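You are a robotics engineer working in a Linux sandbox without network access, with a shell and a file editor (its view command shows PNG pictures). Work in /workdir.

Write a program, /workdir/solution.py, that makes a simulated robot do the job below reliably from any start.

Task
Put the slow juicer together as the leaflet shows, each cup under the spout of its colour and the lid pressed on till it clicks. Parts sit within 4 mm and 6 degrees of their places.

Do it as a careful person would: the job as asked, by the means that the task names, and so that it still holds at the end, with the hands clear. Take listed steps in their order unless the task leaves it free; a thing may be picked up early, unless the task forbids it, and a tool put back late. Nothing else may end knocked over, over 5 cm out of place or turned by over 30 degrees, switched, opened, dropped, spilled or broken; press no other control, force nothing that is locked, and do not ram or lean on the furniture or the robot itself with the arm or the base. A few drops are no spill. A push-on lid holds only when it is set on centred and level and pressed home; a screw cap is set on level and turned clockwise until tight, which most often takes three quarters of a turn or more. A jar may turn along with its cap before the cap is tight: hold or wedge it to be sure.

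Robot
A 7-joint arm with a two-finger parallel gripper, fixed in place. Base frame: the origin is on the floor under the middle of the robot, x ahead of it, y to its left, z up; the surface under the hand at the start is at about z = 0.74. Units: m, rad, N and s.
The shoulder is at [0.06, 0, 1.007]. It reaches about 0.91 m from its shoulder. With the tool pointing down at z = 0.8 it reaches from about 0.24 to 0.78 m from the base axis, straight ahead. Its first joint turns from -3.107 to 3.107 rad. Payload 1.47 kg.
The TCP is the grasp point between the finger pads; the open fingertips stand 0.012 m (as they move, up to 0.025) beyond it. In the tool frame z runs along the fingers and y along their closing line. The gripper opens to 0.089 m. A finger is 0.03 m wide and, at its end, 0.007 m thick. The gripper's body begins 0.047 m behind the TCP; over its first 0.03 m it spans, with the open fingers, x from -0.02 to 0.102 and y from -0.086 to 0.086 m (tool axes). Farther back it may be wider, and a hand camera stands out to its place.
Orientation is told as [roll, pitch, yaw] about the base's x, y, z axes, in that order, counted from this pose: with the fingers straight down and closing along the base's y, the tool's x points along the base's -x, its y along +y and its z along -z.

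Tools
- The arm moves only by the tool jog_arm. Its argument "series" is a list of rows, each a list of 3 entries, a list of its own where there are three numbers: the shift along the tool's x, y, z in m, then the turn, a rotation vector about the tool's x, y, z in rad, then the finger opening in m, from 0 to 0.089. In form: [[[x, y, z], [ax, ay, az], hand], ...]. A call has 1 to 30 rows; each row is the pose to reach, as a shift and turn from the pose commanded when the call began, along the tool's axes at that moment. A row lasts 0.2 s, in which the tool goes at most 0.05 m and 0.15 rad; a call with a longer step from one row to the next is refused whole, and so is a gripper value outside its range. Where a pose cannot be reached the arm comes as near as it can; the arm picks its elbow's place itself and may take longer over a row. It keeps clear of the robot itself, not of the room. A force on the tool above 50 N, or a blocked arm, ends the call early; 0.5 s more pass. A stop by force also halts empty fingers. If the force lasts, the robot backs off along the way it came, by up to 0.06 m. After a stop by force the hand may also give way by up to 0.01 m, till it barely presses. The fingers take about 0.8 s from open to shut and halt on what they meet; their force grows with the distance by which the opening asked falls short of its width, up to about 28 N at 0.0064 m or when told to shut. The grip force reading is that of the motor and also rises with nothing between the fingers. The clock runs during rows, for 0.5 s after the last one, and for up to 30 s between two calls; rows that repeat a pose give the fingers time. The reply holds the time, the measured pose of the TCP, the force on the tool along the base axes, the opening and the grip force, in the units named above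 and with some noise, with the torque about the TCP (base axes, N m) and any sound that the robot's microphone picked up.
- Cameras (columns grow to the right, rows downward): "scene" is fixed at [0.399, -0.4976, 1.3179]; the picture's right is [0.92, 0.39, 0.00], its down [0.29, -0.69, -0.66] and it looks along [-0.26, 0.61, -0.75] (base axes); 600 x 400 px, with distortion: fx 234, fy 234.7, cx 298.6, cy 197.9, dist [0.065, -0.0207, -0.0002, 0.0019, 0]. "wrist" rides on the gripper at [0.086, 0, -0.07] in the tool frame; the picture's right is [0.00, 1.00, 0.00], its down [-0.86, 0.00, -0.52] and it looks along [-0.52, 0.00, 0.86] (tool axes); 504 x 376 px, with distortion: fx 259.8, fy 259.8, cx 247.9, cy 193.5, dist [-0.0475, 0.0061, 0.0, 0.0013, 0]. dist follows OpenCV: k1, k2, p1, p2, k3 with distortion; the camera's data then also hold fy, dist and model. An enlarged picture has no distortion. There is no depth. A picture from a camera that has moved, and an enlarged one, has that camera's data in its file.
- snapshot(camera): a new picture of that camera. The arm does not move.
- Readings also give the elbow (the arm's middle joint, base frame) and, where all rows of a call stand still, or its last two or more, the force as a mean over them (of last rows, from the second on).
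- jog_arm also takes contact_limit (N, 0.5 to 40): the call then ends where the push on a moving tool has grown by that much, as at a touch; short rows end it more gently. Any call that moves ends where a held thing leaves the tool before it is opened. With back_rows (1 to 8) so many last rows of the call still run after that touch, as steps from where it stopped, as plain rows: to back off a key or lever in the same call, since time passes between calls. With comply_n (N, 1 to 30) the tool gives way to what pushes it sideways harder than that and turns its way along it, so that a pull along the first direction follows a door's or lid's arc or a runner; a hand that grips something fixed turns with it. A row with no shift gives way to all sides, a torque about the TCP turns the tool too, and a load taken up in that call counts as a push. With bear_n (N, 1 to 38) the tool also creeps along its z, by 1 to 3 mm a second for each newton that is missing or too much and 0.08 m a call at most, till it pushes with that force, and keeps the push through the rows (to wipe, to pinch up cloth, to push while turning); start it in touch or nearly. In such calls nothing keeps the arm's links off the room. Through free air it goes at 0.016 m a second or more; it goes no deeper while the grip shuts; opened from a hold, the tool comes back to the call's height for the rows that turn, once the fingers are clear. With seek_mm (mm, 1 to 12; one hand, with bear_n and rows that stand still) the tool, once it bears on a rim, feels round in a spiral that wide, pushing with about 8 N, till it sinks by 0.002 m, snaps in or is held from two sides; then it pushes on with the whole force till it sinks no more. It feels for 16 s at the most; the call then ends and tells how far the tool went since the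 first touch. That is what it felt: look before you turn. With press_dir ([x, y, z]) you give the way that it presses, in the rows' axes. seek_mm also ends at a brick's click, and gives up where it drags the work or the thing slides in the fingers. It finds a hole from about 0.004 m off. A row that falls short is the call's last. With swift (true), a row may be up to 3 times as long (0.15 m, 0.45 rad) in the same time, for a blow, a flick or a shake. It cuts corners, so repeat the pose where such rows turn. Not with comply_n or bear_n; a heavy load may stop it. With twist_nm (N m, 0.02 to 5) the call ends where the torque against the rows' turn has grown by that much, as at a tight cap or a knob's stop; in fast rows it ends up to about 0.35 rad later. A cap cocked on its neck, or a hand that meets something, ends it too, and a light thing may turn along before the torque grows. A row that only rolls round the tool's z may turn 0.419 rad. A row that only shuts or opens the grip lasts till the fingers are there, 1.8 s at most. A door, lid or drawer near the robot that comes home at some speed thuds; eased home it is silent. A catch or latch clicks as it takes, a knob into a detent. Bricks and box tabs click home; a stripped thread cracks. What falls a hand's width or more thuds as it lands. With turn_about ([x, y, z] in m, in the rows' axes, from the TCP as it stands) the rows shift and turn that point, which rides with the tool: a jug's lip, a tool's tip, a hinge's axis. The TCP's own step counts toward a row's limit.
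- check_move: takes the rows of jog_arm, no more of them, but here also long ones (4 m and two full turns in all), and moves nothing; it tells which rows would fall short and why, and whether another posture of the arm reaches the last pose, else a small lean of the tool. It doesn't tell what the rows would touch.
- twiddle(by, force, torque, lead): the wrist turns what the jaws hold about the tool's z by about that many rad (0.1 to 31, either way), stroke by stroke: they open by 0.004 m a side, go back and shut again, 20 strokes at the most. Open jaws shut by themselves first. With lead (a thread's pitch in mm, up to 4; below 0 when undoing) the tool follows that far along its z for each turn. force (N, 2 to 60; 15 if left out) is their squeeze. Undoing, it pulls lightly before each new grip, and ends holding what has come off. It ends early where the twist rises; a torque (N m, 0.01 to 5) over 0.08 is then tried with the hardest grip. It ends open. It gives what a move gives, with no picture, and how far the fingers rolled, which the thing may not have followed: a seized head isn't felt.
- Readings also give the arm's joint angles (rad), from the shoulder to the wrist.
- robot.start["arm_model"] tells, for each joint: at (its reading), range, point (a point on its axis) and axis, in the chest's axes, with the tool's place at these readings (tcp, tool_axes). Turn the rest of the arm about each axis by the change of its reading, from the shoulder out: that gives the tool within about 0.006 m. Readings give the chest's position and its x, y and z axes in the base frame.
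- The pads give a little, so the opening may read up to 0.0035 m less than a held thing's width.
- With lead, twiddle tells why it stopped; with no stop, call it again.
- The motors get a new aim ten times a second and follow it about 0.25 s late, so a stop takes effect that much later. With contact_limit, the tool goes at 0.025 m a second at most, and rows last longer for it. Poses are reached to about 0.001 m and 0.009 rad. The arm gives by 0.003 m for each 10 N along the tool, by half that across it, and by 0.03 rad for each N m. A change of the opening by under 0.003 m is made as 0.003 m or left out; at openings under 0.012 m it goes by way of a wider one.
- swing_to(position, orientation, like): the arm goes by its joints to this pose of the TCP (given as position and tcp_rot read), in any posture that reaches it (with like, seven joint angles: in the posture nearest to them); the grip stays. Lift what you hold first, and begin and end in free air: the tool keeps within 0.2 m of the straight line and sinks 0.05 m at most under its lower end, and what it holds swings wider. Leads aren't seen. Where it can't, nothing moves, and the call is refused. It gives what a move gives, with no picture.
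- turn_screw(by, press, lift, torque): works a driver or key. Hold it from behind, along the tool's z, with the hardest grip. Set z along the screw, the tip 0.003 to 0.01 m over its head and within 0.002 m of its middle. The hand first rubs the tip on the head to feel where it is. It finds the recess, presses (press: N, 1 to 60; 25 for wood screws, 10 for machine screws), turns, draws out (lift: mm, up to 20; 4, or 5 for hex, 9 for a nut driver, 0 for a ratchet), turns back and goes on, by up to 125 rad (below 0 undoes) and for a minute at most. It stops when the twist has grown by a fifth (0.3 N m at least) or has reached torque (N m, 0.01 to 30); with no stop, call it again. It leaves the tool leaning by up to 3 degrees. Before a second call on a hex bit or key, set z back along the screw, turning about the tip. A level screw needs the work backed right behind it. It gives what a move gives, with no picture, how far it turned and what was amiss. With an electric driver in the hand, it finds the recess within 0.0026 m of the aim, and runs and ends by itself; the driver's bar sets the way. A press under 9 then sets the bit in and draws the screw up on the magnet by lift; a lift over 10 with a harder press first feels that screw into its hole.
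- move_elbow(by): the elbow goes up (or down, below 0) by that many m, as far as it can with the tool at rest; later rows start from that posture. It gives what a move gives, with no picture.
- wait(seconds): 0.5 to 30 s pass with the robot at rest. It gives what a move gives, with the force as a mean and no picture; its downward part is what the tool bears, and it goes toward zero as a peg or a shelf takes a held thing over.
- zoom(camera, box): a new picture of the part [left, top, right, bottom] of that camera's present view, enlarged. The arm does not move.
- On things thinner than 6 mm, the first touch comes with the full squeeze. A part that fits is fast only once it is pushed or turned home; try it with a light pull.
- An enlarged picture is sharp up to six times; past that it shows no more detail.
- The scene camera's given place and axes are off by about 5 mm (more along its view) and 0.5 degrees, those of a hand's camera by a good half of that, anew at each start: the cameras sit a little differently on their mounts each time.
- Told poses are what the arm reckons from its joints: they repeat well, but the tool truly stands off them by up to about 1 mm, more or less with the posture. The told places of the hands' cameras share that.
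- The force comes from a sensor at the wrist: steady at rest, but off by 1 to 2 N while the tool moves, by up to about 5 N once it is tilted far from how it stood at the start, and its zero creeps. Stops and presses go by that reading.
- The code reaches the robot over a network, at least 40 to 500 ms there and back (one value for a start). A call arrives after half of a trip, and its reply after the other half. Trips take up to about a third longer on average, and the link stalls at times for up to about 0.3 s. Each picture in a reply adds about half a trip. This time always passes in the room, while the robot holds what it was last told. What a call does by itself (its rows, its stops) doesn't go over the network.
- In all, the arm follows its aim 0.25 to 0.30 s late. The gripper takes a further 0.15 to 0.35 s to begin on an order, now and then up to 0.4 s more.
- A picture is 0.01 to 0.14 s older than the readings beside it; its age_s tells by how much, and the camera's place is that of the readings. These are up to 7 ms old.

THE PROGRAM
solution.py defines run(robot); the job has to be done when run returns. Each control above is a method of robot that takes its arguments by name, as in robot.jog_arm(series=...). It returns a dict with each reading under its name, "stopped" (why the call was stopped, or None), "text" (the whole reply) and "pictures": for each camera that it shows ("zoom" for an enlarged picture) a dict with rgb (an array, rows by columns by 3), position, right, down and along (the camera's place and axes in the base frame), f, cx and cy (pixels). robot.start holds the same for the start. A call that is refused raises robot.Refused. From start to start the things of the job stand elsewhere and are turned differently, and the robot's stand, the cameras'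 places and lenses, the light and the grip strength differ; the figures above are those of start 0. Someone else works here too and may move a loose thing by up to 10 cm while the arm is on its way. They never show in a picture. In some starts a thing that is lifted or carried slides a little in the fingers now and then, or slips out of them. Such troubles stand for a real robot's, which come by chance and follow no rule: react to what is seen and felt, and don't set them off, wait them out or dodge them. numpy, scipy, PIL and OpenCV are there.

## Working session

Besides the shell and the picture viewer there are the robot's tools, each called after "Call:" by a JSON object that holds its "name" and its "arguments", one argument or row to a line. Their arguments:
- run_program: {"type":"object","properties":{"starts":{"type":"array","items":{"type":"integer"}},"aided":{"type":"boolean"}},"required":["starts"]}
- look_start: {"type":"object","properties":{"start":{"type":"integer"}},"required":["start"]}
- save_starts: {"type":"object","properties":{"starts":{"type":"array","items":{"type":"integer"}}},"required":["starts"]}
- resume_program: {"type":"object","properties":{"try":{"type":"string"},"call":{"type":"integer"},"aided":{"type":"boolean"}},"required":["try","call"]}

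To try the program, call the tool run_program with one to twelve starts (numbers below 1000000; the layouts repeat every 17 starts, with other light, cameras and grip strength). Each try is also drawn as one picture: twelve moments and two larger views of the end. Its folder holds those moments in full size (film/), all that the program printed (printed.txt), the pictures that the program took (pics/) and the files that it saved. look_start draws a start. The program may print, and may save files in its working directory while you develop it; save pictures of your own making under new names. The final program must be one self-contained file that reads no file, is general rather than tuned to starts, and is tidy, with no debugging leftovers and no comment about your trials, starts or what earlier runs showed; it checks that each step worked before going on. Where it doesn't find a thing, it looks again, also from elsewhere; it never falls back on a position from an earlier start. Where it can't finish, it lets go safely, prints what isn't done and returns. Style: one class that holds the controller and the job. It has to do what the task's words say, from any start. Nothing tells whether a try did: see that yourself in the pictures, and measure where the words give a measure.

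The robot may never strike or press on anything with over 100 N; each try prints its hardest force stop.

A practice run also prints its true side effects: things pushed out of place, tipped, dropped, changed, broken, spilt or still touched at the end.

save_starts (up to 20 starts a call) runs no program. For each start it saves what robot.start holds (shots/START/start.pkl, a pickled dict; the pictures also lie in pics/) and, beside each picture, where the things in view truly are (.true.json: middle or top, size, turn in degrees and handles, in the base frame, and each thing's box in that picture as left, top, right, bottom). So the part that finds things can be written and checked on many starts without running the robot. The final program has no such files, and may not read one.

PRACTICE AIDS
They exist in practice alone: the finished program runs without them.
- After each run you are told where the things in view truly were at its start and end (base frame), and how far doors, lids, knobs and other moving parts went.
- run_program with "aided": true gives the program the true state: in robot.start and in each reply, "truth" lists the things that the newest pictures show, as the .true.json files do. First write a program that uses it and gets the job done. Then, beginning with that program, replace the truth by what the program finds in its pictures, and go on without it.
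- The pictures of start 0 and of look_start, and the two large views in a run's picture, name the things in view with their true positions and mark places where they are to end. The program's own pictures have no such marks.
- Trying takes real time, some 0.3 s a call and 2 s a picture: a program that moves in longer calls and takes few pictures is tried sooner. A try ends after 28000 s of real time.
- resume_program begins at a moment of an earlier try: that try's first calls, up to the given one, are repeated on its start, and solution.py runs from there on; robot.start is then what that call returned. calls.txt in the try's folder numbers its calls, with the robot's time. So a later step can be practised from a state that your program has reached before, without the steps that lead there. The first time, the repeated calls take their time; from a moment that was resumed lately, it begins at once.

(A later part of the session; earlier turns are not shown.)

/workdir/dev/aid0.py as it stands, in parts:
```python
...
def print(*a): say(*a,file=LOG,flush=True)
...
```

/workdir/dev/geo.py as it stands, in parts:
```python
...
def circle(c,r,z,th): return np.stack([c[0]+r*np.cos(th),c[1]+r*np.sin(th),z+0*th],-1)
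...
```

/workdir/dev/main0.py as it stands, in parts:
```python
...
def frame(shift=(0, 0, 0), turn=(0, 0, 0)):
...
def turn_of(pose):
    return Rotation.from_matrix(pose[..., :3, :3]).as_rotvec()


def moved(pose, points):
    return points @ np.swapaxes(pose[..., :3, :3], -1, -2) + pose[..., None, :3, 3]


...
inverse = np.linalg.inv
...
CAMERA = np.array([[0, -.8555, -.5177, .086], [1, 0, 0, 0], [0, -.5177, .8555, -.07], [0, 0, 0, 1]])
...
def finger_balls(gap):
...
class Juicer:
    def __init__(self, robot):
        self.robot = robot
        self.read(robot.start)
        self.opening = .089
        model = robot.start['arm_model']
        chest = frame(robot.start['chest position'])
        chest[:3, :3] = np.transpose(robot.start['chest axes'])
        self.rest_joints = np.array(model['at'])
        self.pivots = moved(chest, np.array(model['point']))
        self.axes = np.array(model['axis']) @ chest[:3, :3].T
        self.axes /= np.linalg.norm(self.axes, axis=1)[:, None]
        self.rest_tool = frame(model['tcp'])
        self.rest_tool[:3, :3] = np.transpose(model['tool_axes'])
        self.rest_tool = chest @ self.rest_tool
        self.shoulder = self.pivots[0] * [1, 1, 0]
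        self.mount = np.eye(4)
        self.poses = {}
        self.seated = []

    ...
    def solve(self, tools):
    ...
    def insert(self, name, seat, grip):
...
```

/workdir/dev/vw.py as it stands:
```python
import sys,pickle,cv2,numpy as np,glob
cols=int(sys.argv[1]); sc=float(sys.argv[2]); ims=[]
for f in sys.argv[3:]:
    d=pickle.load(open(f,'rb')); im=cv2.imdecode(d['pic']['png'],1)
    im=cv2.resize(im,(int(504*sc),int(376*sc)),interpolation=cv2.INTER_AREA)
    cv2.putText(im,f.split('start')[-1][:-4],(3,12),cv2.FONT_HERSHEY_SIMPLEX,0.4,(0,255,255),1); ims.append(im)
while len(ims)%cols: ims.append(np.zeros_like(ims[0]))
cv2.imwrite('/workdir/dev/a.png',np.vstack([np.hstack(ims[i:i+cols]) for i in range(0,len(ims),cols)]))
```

View /workdir/dev/a.png

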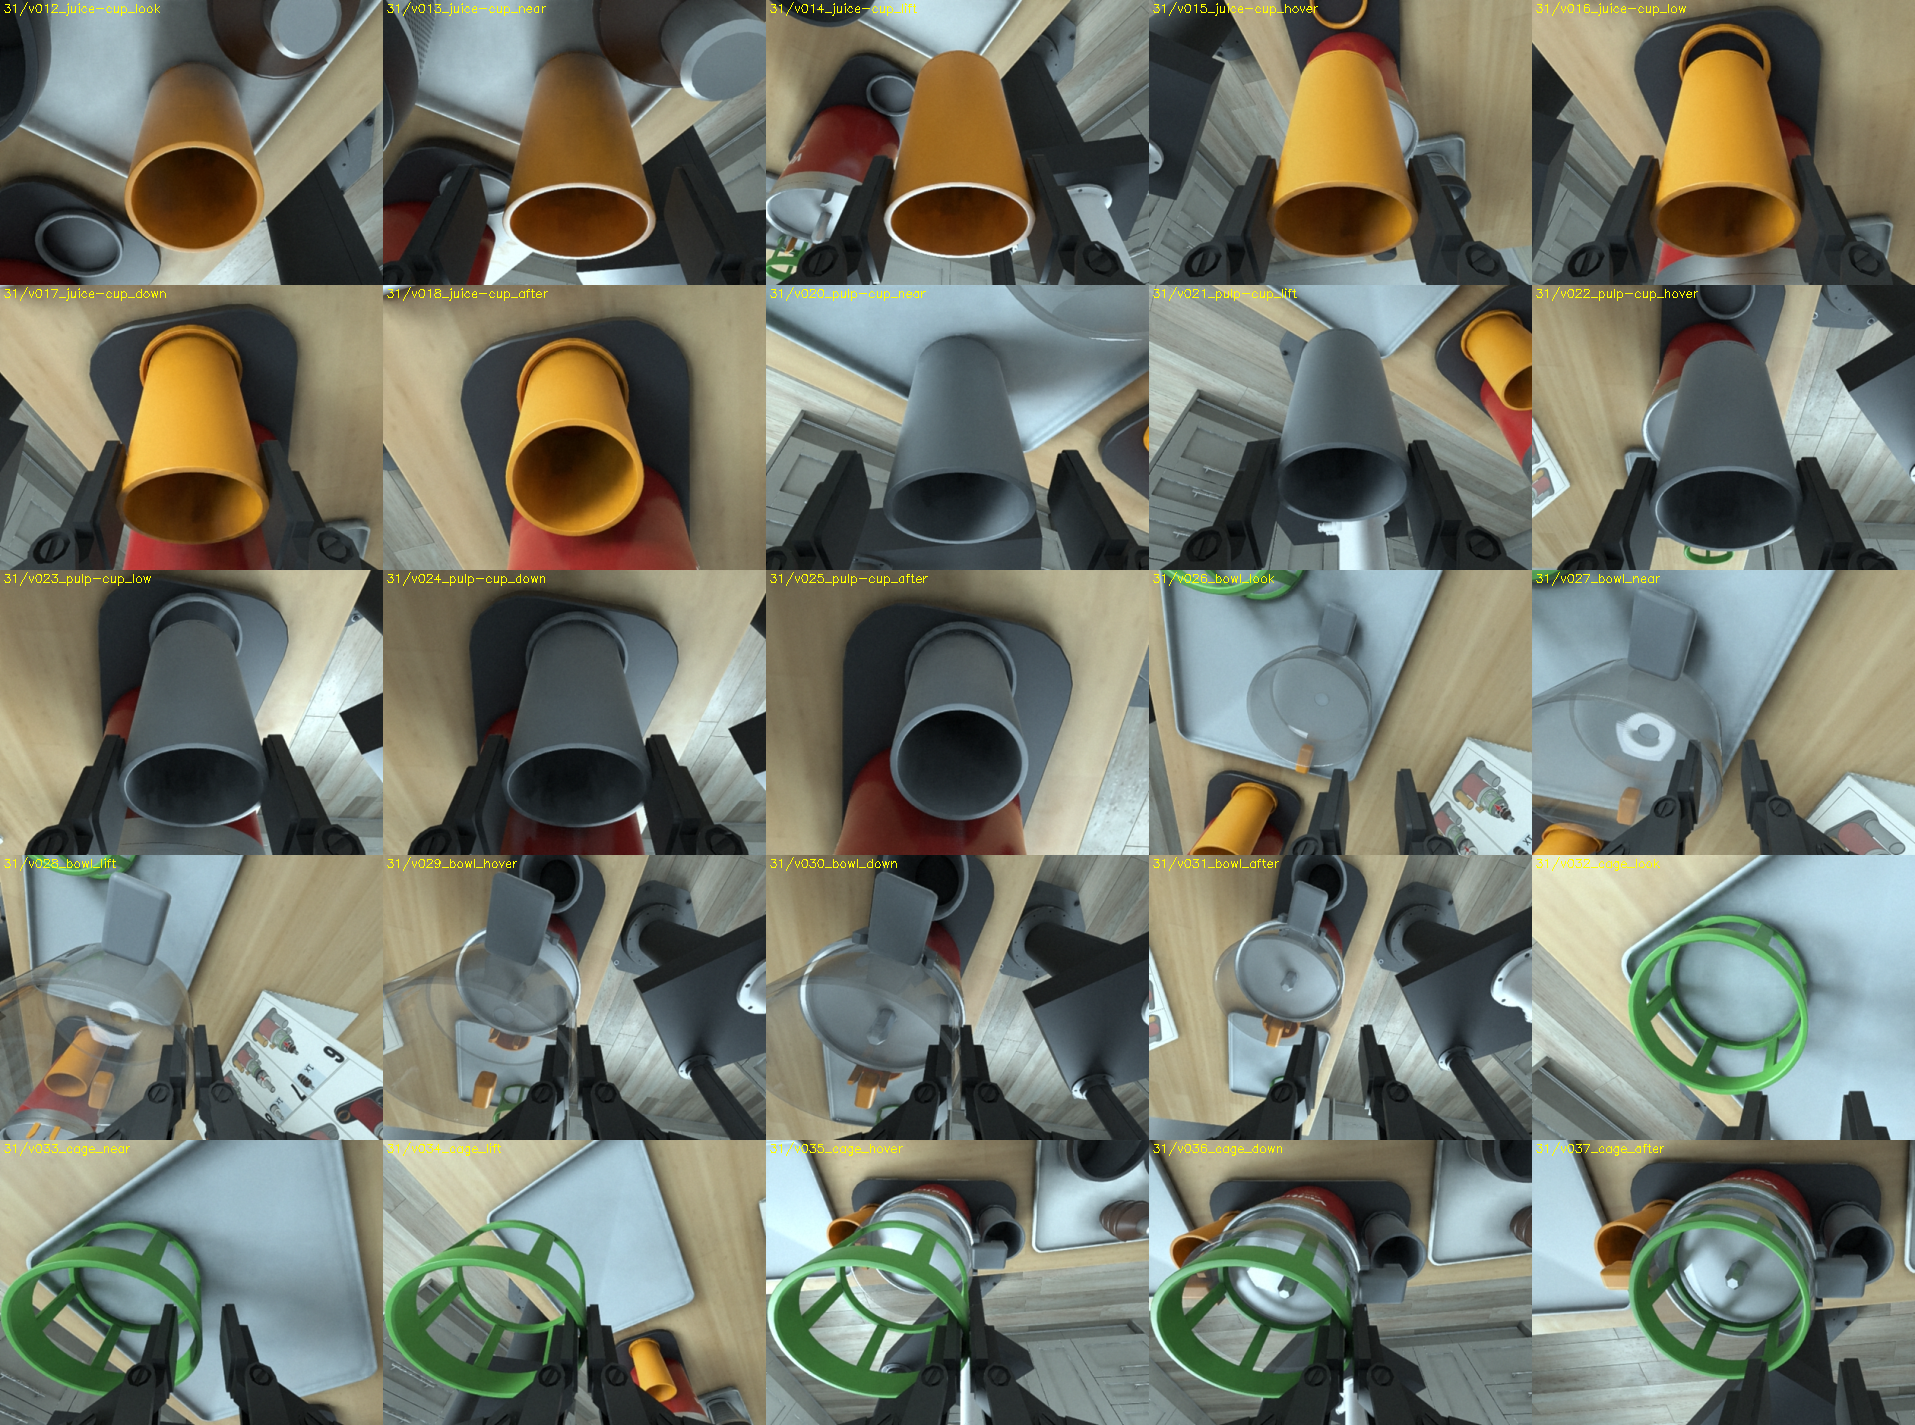

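```bash
cd /workdir && python dev/vw.py 5 0.76 runs/016_start31/v03[89]*.pkl runs/016_start31/v0[456]*.pkl
```

```text
(no output)
```

View /workdir/dev/a.png

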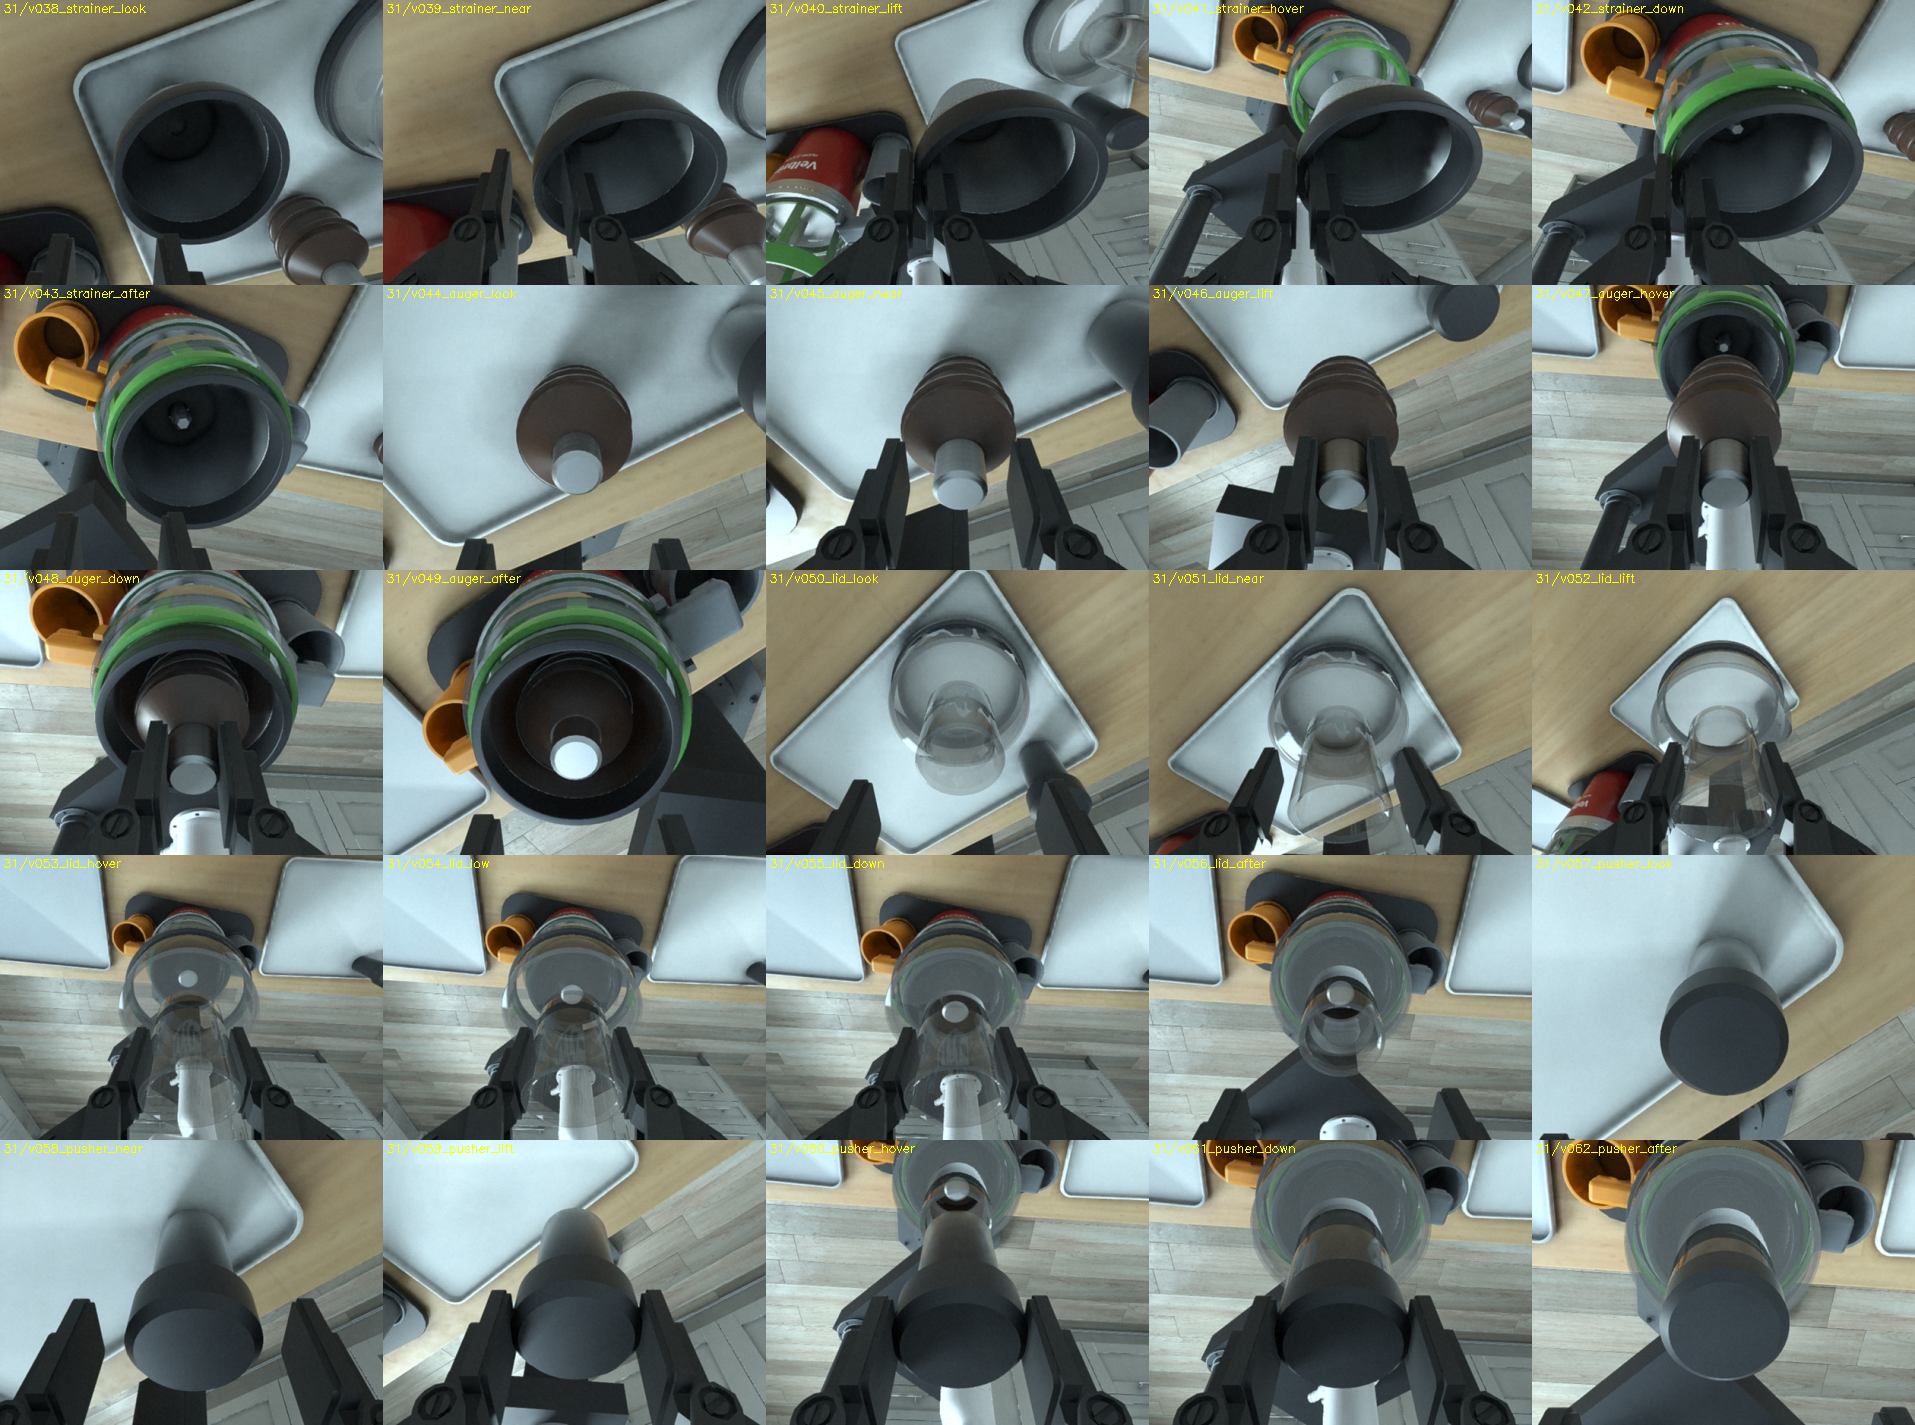

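```bash
cd /workdir && python dev/vw.py 6 0.63 $(for r in runs/01[456]_*; do ls $r/v003_survey.pkl; done) $(for r in runs/01[456]_*; do ls $r/*bowl_look.pkl | head -1; done)
```

```text
(no output)
```

View /workdir/dev/a.png

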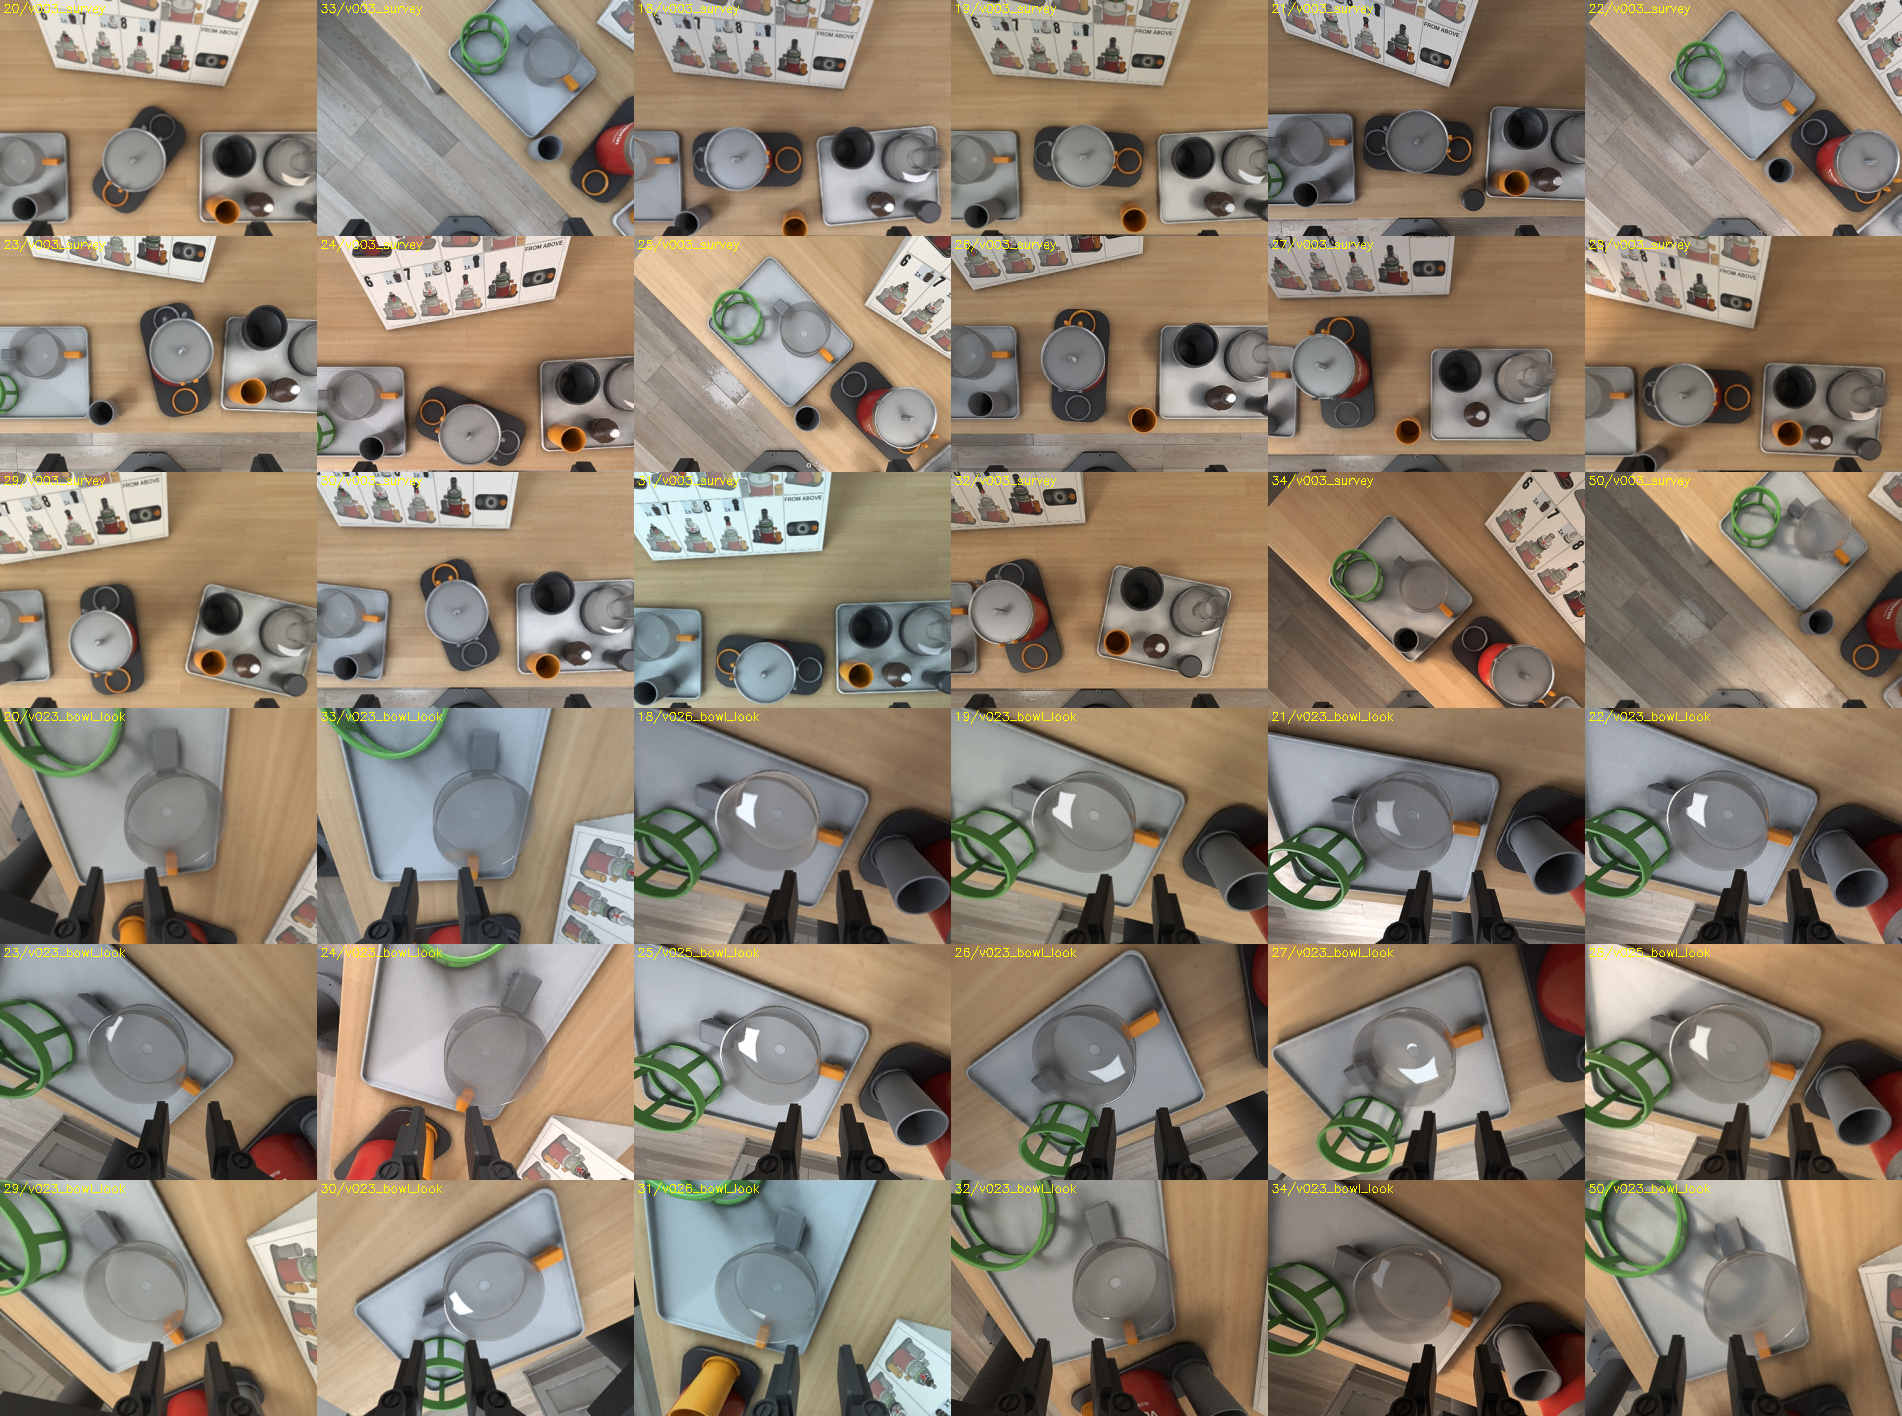

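```bash
cd /workdir && cat > dev/data.py <<'E'
import pickle,glob,cv2,numpy as np,os,sys
sys.path.insert(0,'/workdir/dev')
from main0 import frame,turned,raised,turn_of,moved,wrap,inverse,X,Y,Z
NAMES={'base':'juicer motor base','juice cup':'juice cup','pulp cup':'pulp cup','bowl':'juicing bowl','cage':'wiper cage','strainer':'strainer basket','auger':'auger','lid':'feed chute lid','pusher':'pusher'}
RUNS=sorted(glob.glob('/workdir/runs/01[456]_*'))
def load(f):
    d=pickle.load(open(f,'rb')); d['pic']['rgb']=cv2.imdecode(d['pic']['png'],1)[:,:,::-1].copy(); d['file']=f; return d
def files(run,pat): return sorted(glob.glob(f'{run}/v*_{pat.replace(" ","-")}.pkl'))
def true_pose(d,name,key='alltruth'):
    t=d[key][NAMES[name]]
    return frame([*t['centre'][:2],t['foot_top_z'][0]],np.radians(t['yaw'])*Z)
def montage(ims,cols,sc=1,out='/workdir/dev/a.png'):
    ims=[cv2.resize(i,None,fx=sc,fy=sc,interpolation=cv2.INTER_AREA) if sc!=1 else i for i in ims]
    while len(ims)%cols: ims.append(np.zeros_like(ims[0]))
    cv2.imwrite(out,np.vstack([np.hstack(ims[i:i+cols]) for i in range(0,len(ims),cols)])[:,:,::-1])
E
cat > dev/t1.py <<'E'
from data import *
def edges(rgb,s=1.0):
    tone=cv2.GaussianBlur(np.log(rgb.astype(np.float32)+30),(0,0),s)
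    gx,gy=cv2.Sobel(tone,-1,1,0)/8,cv2.Sobel(tone,-1,0,1)/8
    c,sn=(gx*gx-gy*gy).mean(2),(2*gx*gy).mean(2)
    m=np.hypot(c,sn)**.5; a=np.arctan2(sn,c)/2
    v,u=np.indices(m.shape,np.float32)
    p,q=(cv2.remap(m,u+k*np.cos(a),v+k*np.sin(a),cv2.INTER_LINEAR) for k in(1,-1))
    noise=np.percentile(m,30)
    return (m>=np.maximum(p,q))*m**2/(m**2+(4*noise)**2),a,noise
ims=[]
for r in RUNS:
    d=load(files(r,'bowl_look')[0]); print(r[-7:],[round(float(edges(load(files(r,p)[0])['pic']['rgb'])[2]),4) for p in('survey','bowl_look','bowl_hover','lid_hover')])
for r in [RUNS[i] for i in (0,4,7)]:
    for p in ('bowl_look','bowl_hover','lid_look','lid_hover'):
        d=load(files(r,p)[0]); e,a,n=edges(d['pic']['rgb'])
        im=d['pic']['rgb']*.5; im=np.maximum(im,e[...,None]*[255,255,0]).astype(np.uint8); ims.append(im)
montage(ims,4,.95)
E
cd dev && python t1.py
```

```text
start20 [0.0049, 0.0034, 0.0042, 0.0041]
start33 [0.0053, 0.0039, 0.0054, 0.005]
start18 [0.0056, 0.0046, 0.0068, 0.0054]
start19 [0.0054, 0.0039, 0.0059, 0.0043]
start21 [0.0066, 0.0055, 0.0081, 0.0061]
start22 [0.0062, 0.0063, 0.0082, 0.0064]
start23 [0.0056, 0.0037, 0.0057, 0.0043]
start24 [0.0065, 0.0045, 0.0064, 0.0057]
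start25 [0.005, 0.0045, 0.0062, 0.0047]
start26 [0.0059, 0.0038, 0.0049, 0.0044]
start27 [0.006, 0.0048, 0.0059, 0.0053]
start28 [0.006, 0.0054, 0.0074, 0.0058]
start29 [0.0053, 0.0038, 0.0051, 0.0042]
start30 [0.0059, 0.0041, 0.0061, 0.0054]
start31 [0.0059, 0.004, 0.0062, 0.0058]
start32 [0.0066, 0.0059, 0.0066, 0.0058]
start34 [0.005, 0.0052, 0.0064, 0.0053]
start50 [0.0059, 0.0052, 0.0068, 0.0058]
```

View /workdir/dev/a.png

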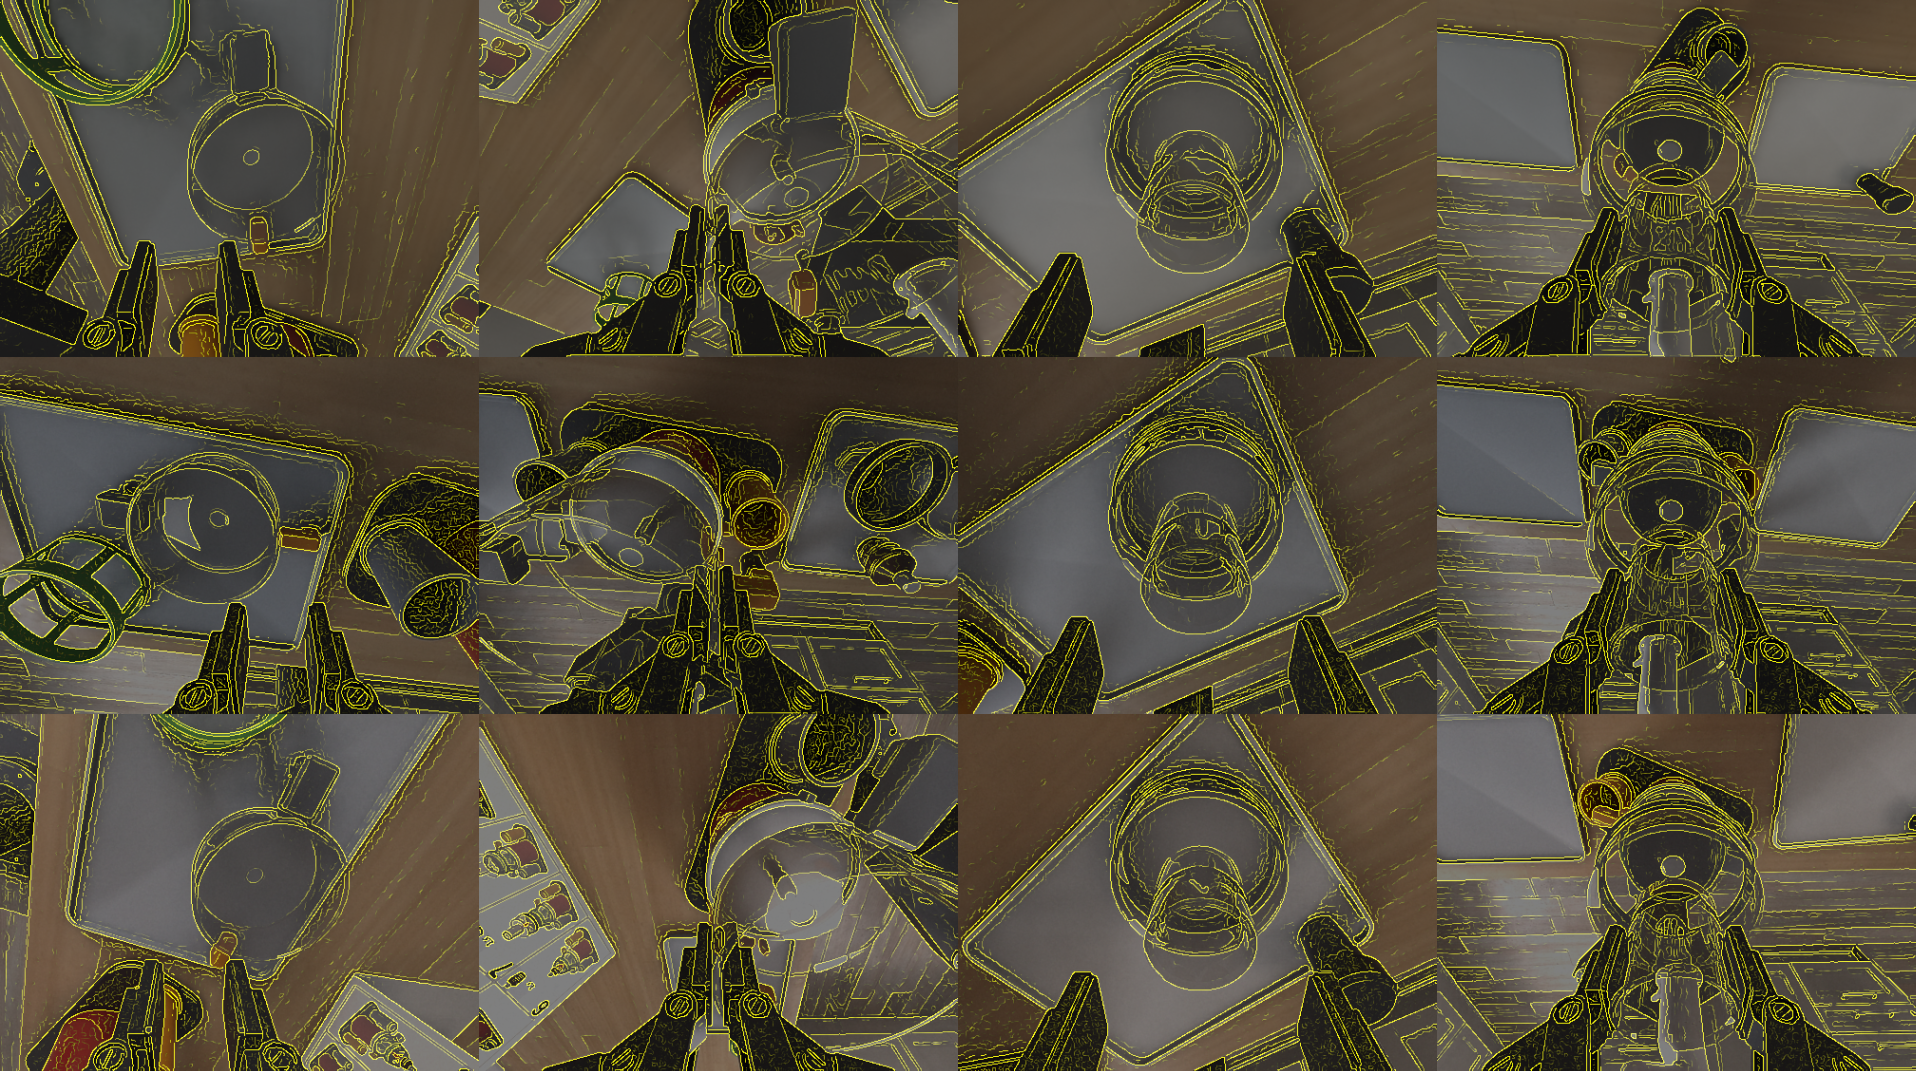

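```bash
cd /workdir/dev && cat > vis.py <<'E'
from collections import namedtuple
import cv2, numpy as np
from main0 import frame,turned,raised,turn_of,moved,wrap,inverse,X,Y,Z,CAMERA,finger_balls

View = namedtuple('View', 'camera focal centre edges colours')
Shape = namedtuple('Shape', 'wires walls clear marks')


def circles(profile, x=0., clear=False):
    profile = np.array(profile, float)
    steps = np.diff(np.vstack([profile[0] * [0, 1], profile, profile[-1] * [0, 1]]), axis=0)
    angle = np.linspace(0, 2 * np.pi, 48, endpoint=False)
    out, along = np.c_[np.cos(angle), np.sin(angle), 0 * angle], np.c_[-np.sin(angle), np.cos(angle), 0 * angle]
    faces = [out * -dz + Z * dr for dr, dz in steps]
    return np.vstack([np.stack([x * X + r * out + z * Z, along, *((out, -out) if clear else faces[k:k + 2])], 1)
                      for k, (r, z) in enumerate(profile)])


def bar(start, end, *faces):
    span = np.subtract(end, start)
    length = np.linalg.norm(span)
    return np.array([[start + share * span, span / length, *faces] for share in np.linspace(.12, .88, int(length / 3) + 1)])


def spout(near, far, half, bottom, top):
    out = np.sign(far) * X
    levels = (bottom, -Z), (top, Z)
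    return np.vstack([bar((near, y, z), (far, y, z), y * Y, face) for y in (-half, half) for z, face in levels]
                     + [bar((far, -half, z), (far, half, z), out, face) for z, face in levels])


def shape(rims, walls, clear=False, extra=(), marks=()):
    wires = np.vstack([circles(rims, clear=clear), *extra])
    wires[:, 0] /= 1000
    slices = [(*(np.array(a) + share * np.subtract(b, a)) / 1000, (b[0] - a[0]) / (b[1] - a[1]))
              for a, b in walls for share in np.linspace(.1, .9, int(abs(b[1] - a[1]) / 5) + 2)]
    return Shape(wires, np.array(slices), clear, marks)


def outline(shape, eyes):
    """Edge points, their directions and whether they show, for cameras at eyes (in the part's frame)."""
    eyes = eyes[:, None]
    points, along, *faces = shape.wires.swapaxes(0, 1)
    seen = np.any([((eyes - points) * face).sum(-1) > 0 for face in faces], axis=0)
    radius, height, slope = np.tile(shape.walls, (2, 1)).T
    side = np.repeat([1, -1], len(shape.walls))
    graze = (radius + slope * (eyes[..., 2] - height)) / np.hypot(eyes[..., 0], eyes[..., 1])
    angle = np.arctan2(eyes[..., 1], eyes[..., 0]) + side * np.arccos(np.clip(graze, -1, 1))
    out = np.dstack([np.cos(angle), np.sin(angle), 0 * angle])
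    points = np.hstack([np.broadcast_to(points, (len(eyes), *points.shape)), out * radius[:, None] + np.outer(height, Z)])
    along = np.hstack([np.broadcast_to(along, (len(eyes), *along.shape)), out * slope[:, None] + Z])
    seen = np.hstack([seen, abs(graze) < .9])
    if not shape.clear:
        flat, ray = points[..., 0] + 1j * points[..., 1], eyes - points
        drift = (ray[..., 0] + 1j * ray[..., 1]) / ray[..., 2]
        for radius, height, _ in shape.walls:
            rise = height - points[..., 2]
            seen &= (rise * ray[..., 2] <= 0) | (abs(flat + rise * drift) > radius - .0005)
    return points, along, seen


def project(view, points):
    return points[..., :2] / np.maximum(points[..., 2:], .005) * view.focal + view.centre


def sample(image, pixels):
    return cv2.remap(image, pixels.reshape(len(pixels), -1, 2).astype(np.float32), None,
                     cv2.INTER_LINEAR).reshape(*pixels.shape[:-1], -1)


def digest(picture, gap, mount=np.eye(4)):
    camera = frame(picture['position'])
    camera[:3, :3] = np.transpose([picture[axis] for axis in ('right', 'down', 'along')])
    rgb = picture['rgb'].astype(np.float32)
    tone = cv2.GaussianBlur(np.log(rgb + OFFSET), (0, 0), SMOOTH)
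    slope = ((cv2.Sobel(tone, -1, 1, 0) + 1j * cv2.Sobel(tone, -1, 0, 1)) ** 2).mean(2)
    size, angle = np.sqrt(abs(slope)), np.angle(slope)
    pixels = np.dstack(np.indices(size.shape)[::-1])
    across = np.dstack([np.cos(angle / 2), np.sin(angle / 2)])
    ridge = size >= np.maximum(sample(size, pixels + across), sample(size, pixels - across))[..., 0]
    strength = ridge * size ** 2 / (size ** 2 + (NOISE * np.percentile(size, 30)) ** 2)
    edges = 1.5 * cv2.GaussianBlur(np.dstack([strength, strength * np.cos(angle), strength * np.sin(angle)]), (0, 0), .6)
    free = np.ones(size.shape, np.uint8)
    view = View(camera, picture['f'], np.array([picture['cx'], picture['cy']]), None, None)
    balls = finger_balls(gap)
    places = moved(inverse(CAMERA @ mount), balls[:, :3])
    for pixel, radius in zip(project(view, places), view.focal * balls[:, 3] / places[:, 2]):
        cv2.circle(free, pixel.astype(int).tolist(), int(radius) + 2, 0, -1)
    edges = (np.dstack([edges, free]) * free[..., None]).astype(np.float32)
    return view._replace(edges=edges, colours=cv2.GaussianBlur(np.log(rgb + 10), (0, 0), 1.5))


OFFSET, SMOOTH, NOISE = 80, 1., 4.


def trace(shape, view, placings, reach, stride=1):
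    """Compare outlines with a picture: each point's normal, edge support, distance to that edge and visibility."""
    points, along, seen = (a[:, ::stride] for a in outline(shape, inverse(placings)[:, :3, 3]))
    pixels = project(view, moved(placings, points))
    way = project(view, moved(placings, points + .001 * along)) - pixels
    angle = np.arctan2(way[..., 0], -way[..., 1])
    normals = np.dstack([np.cos(angle), np.sin(angle)])
    offsets = np.arange(-int(2.2 * reach), int(2.2 * reach) + 1)
    strength, cos, sin, free = np.moveaxis(sample(view.edges, pixels[:, :, None] + offsets[:, None] * normals[:, :, None]), -1, 0)
    agree = (cos * np.cos(2 * angle)[..., None] + sin * np.sin(2 * angle)[..., None]) / (strength + 1e-6)
    support = strength * np.maximum(agree, 0) ** 8 * np.exp(-.5 * (offsets / reach) ** 2)
    shift = (support ** 2 * offsets).sum(-1) / ((support ** 2).sum(-1) + 1e-6)
    seen = seen & (free.min(-1) > .5)
    return points, normals, np.minimum(support.max(-1), 1) * seen, shift, seen


def rate(shape, views, poses, mount, reach=1.2, stride=1):
    found = shown = 0
    for view in views:
        _, _, support, _, seen = trace(shape, view, inverse(view.camera @ mount) @ poses, reach, stride)
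        found, shown = found + support.sum(1), shown + seen.sum(1)
    return found / (shown + 30 / stride)


def fit(shape, views, poses, mount, spread, pivot=np.eye(4), reaches=(4, 4, 4, 3, 3, 2, 2, 1.5, 1.5, 1.2, 1.2, 1.2), start=None):
    count = len(spread)

    def placed(steps):
        change = np.zeros((*steps.shape[:-1], 12))
        change[..., :count] = steps * spread
        return (poses @ pivot @ frame(change[..., :3], change[..., 3:6]) @ inverse(pivot),
                mount @ frame(change[..., 6:9], change[..., 9:]))
    steps = np.zeros((len(poses), count)) if start is None else start.copy()
    for reach in reaches:
        parts, mounts = placed(steps + .01 * np.eye(count + 1, count, -1)[:, None])
        stiffness, pull = np.eye(count), -steps
        for view in views:
            placings = inverse(view.camera @ mounts) @ parts
            points, normals, support, shift, _ = trace(shape, view, placings[0], reach)
            pixels = project(view, moved(placings, points))
            slopes = ((pixels[1:] - pixels[0]) * normals).sum(-1).swapaxes(0, 1) / .01
            weighted = slopes * WEIGHT * support[:, None]
            stiffness = stiffness + weighted @ slopes.swapaxes(1, 2)
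            pull = pull + (weighted * shift[:, None]).sum(-1)
        steps = steps + np.linalg.solve(stiffness, pull[..., None])[..., 0]
    return (*placed(steps), steps)


WEIGHT = .3
def chain(*p): return list(zip(p[:-1], p[1:]))
def ring(x): return circles([(27.5, 16), (32.5, 16)], x)
CUP = shape([(26, 95), (28.8, 95), (25.5, 0)], chain((28.8, 95), (25.5, 0)))
SHAPES = {
    'base': shape([(59.1, 140), (62.7, 142.5)], chain((62.7, 142.5), (62, 12)), extra=[ring(102), ring(-102)]),
    'juice cup': CUP, 'pulp cup': CUP,
    'bowl': shape([(54.4, 57.3), (57.8, 57.7), (57.5, 3.5), (54.4, 4.3), (7.5, 3)], chain((57.8, 57.7), (57.5, 3.5)), True,
                  [spout(58, 96, 8, 10, 23.5), spout(-58, -96, 13, 10, 29)]),
    'cage': shape([(49.9, 68.2), (52.7, 68.2), (52.7, 52), (52.9, 8), (49, 8)], chain((52.7, 68), (52.7, 52)), True),
    'strainer': shape([(42.5, 82), (46.8, 82), (46.8, 64)], chain((46.8, 82), (46.8, 64))),
    'auger': shape([(8.9, 91), (11, 89), (27.9, 56)], chain((11, 89), (11, 70), (27.9, 56))),
    'lid': shape([(21.5, 123), (25.4, 124.7), (55.9, 55.9), (56.8, 14.7), (62.5, 15.5), (62.5, 0)], chain((25.4, 124), (25.4, 66)), True),
    'pusher': shape([(22, 88), (25.9, 84), (25.9, 66)], chain((25.9, 84), (25.9, 66)) + chain((19.7, 66), (19.7, 0))),
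}
E
cat > t2.py <<'E'
from data import *
import vis,time
from vis import *
cal={}
for r in RUNS:
    ds=[load(f) for f in files(r,'calib')]
    t=time.time(); views=[digest(d['pic'],d['gap']) for d in ds]
    tp=true_pose(ds[-1],'base'); t1=time.time()
    p,m,s=fit(SHAPES['base'],views,tp[None],np.eye(4),[.005,.005,.003,1e-9,1e-9,.05]+[.002]*3+[.006]*3,reaches=[6]*3+[4]*4+[3]*3+[2]*4+[1.2]*6)
    e=inverse(tp)@p[0]
    print(r[-7:],'err',((p[0]-tp)[:3,3]*1e3).round(1),np.degrees(turn_of(e)[2]).round(2),'mount',(m[0,:3,3]*1e3).round(1),(turn_of(m[0])*1e3).round(1),'rate',rate(SHAPES['base'],views,p,m[0]).round(2),round(t1-t,2),round(time.time()-t1,2))
    cal[r]=(p[0],m[0])
pickle.dump(cal,open('cal.pkl','wb'))
E
python t2.py
```

```text
start20 err [-0.4 -0.   0.5] -0.61 mount [ 2.3  2.8 -0.2] [-0.3 -1.1 -0.8] rate [0.56] 0.07 0.06
start33 err [ 0.4  0.5 -0.4] 0.32 mount [1.7 3.9 0.2] [-3.2  3.9  2.7] rate [0.57] 0.07 0.06
start18 err [-0.3 -0.5  0.2] 0.15 mount [0.6 1.3 1.8] [ 1.8  0.1 -3.2] rate [0.53] 0.06 0.06
start19 err [-1.4  1.   1.7] 0.05 mount [ 1.7 -0.9 -0.7] [-2.6  2.1  2.7] rate [0.52] 0.06 0.06
start21 err [-0.2 -0.8 -0. ] -0.25 mount [ 0.4  0.1 -3.9] [-3.   3.2  0.4] rate [0.55] 0.06 0.06
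start22 err [-1.2  0.4 -0.5] 0.51 mount [ 0.8  0.9 -1.4] [ 2.2  1.2 -1.3] rate [0.52] 0.06 0.06
start23 err [-0.7  0.1  0.6] 0.06 mount [-2.3  3.5 -3.6] [-3.5 -1.7  2.2] rate [0.57] 0.06 0.06
start24 err [-1.2  1.6  1.2] -0.58 mount [-1.3  0.9 -0.8] [-3.9  0.   1.5] rate [0.53] 0.06 0.06
start25 err [-0.6  0.8 -0.3] -0.08 mount [-1.7  0.9 -3. ] [-5.2 -1.6 -1.8] rate [0.51] 0.06 0.06
start26 err [0.6 1.  0.2] 0.09 mount [-0.7 -1.1  1. ] [-5.8  0.7  4. ] rate [0.55] 0.06 0.06
start27 err [-1.1  0.2 -0.1] -0.44 mount [-2.7 -2.3  1.1] [-0.7 -3.7  1.6] rate [0.54] 0.06 0.06
start28 err [ 0.  -0.7  0.7] -0.07 mount [ 0.   2.3 -1.5] [-2.8 -0.2 -5.6] rate [0.53] 0.06 0.06
start29 err [-0.8  0.9  0.6] 0.01 mount [-0.7  1.2  2.2] [ 1.4 -1.2  0. ] rate [0.57] 0.06 0.06
start30 err [-0.2 -0.1 -0.2] 0.61 mount [-0.5  1.5 -4.4] [-1.3 -2.4  0.3] rate [0.54] 0.06 0.06
start31 err [-1.3 -1.2  0.5] -0.19 mount [-1.3 -0.2 -0.1] [ 3.   5.5 -0.8] rate [0.52] 0.06 0.06
start32 err [ 0.8 -0.4  1.2] -0.1 mount [4.4 2.8 0.9] [-1.1  4.8  1.1] rate [0.54] 0.06 0.06
start34 err [-0.6  0.6  0.4] 0.25 mount [-2.2 -1.4 -2.7] [-0.1 -4.8 -2.3] rate [0.54] 0.06 0.06
start50 err [-0.1  0.2  0.8] -0.05 mount [-1.4  0.8  3.8] [-0.5  5.   0.5] rate [0.54] 0.06 0.06
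```

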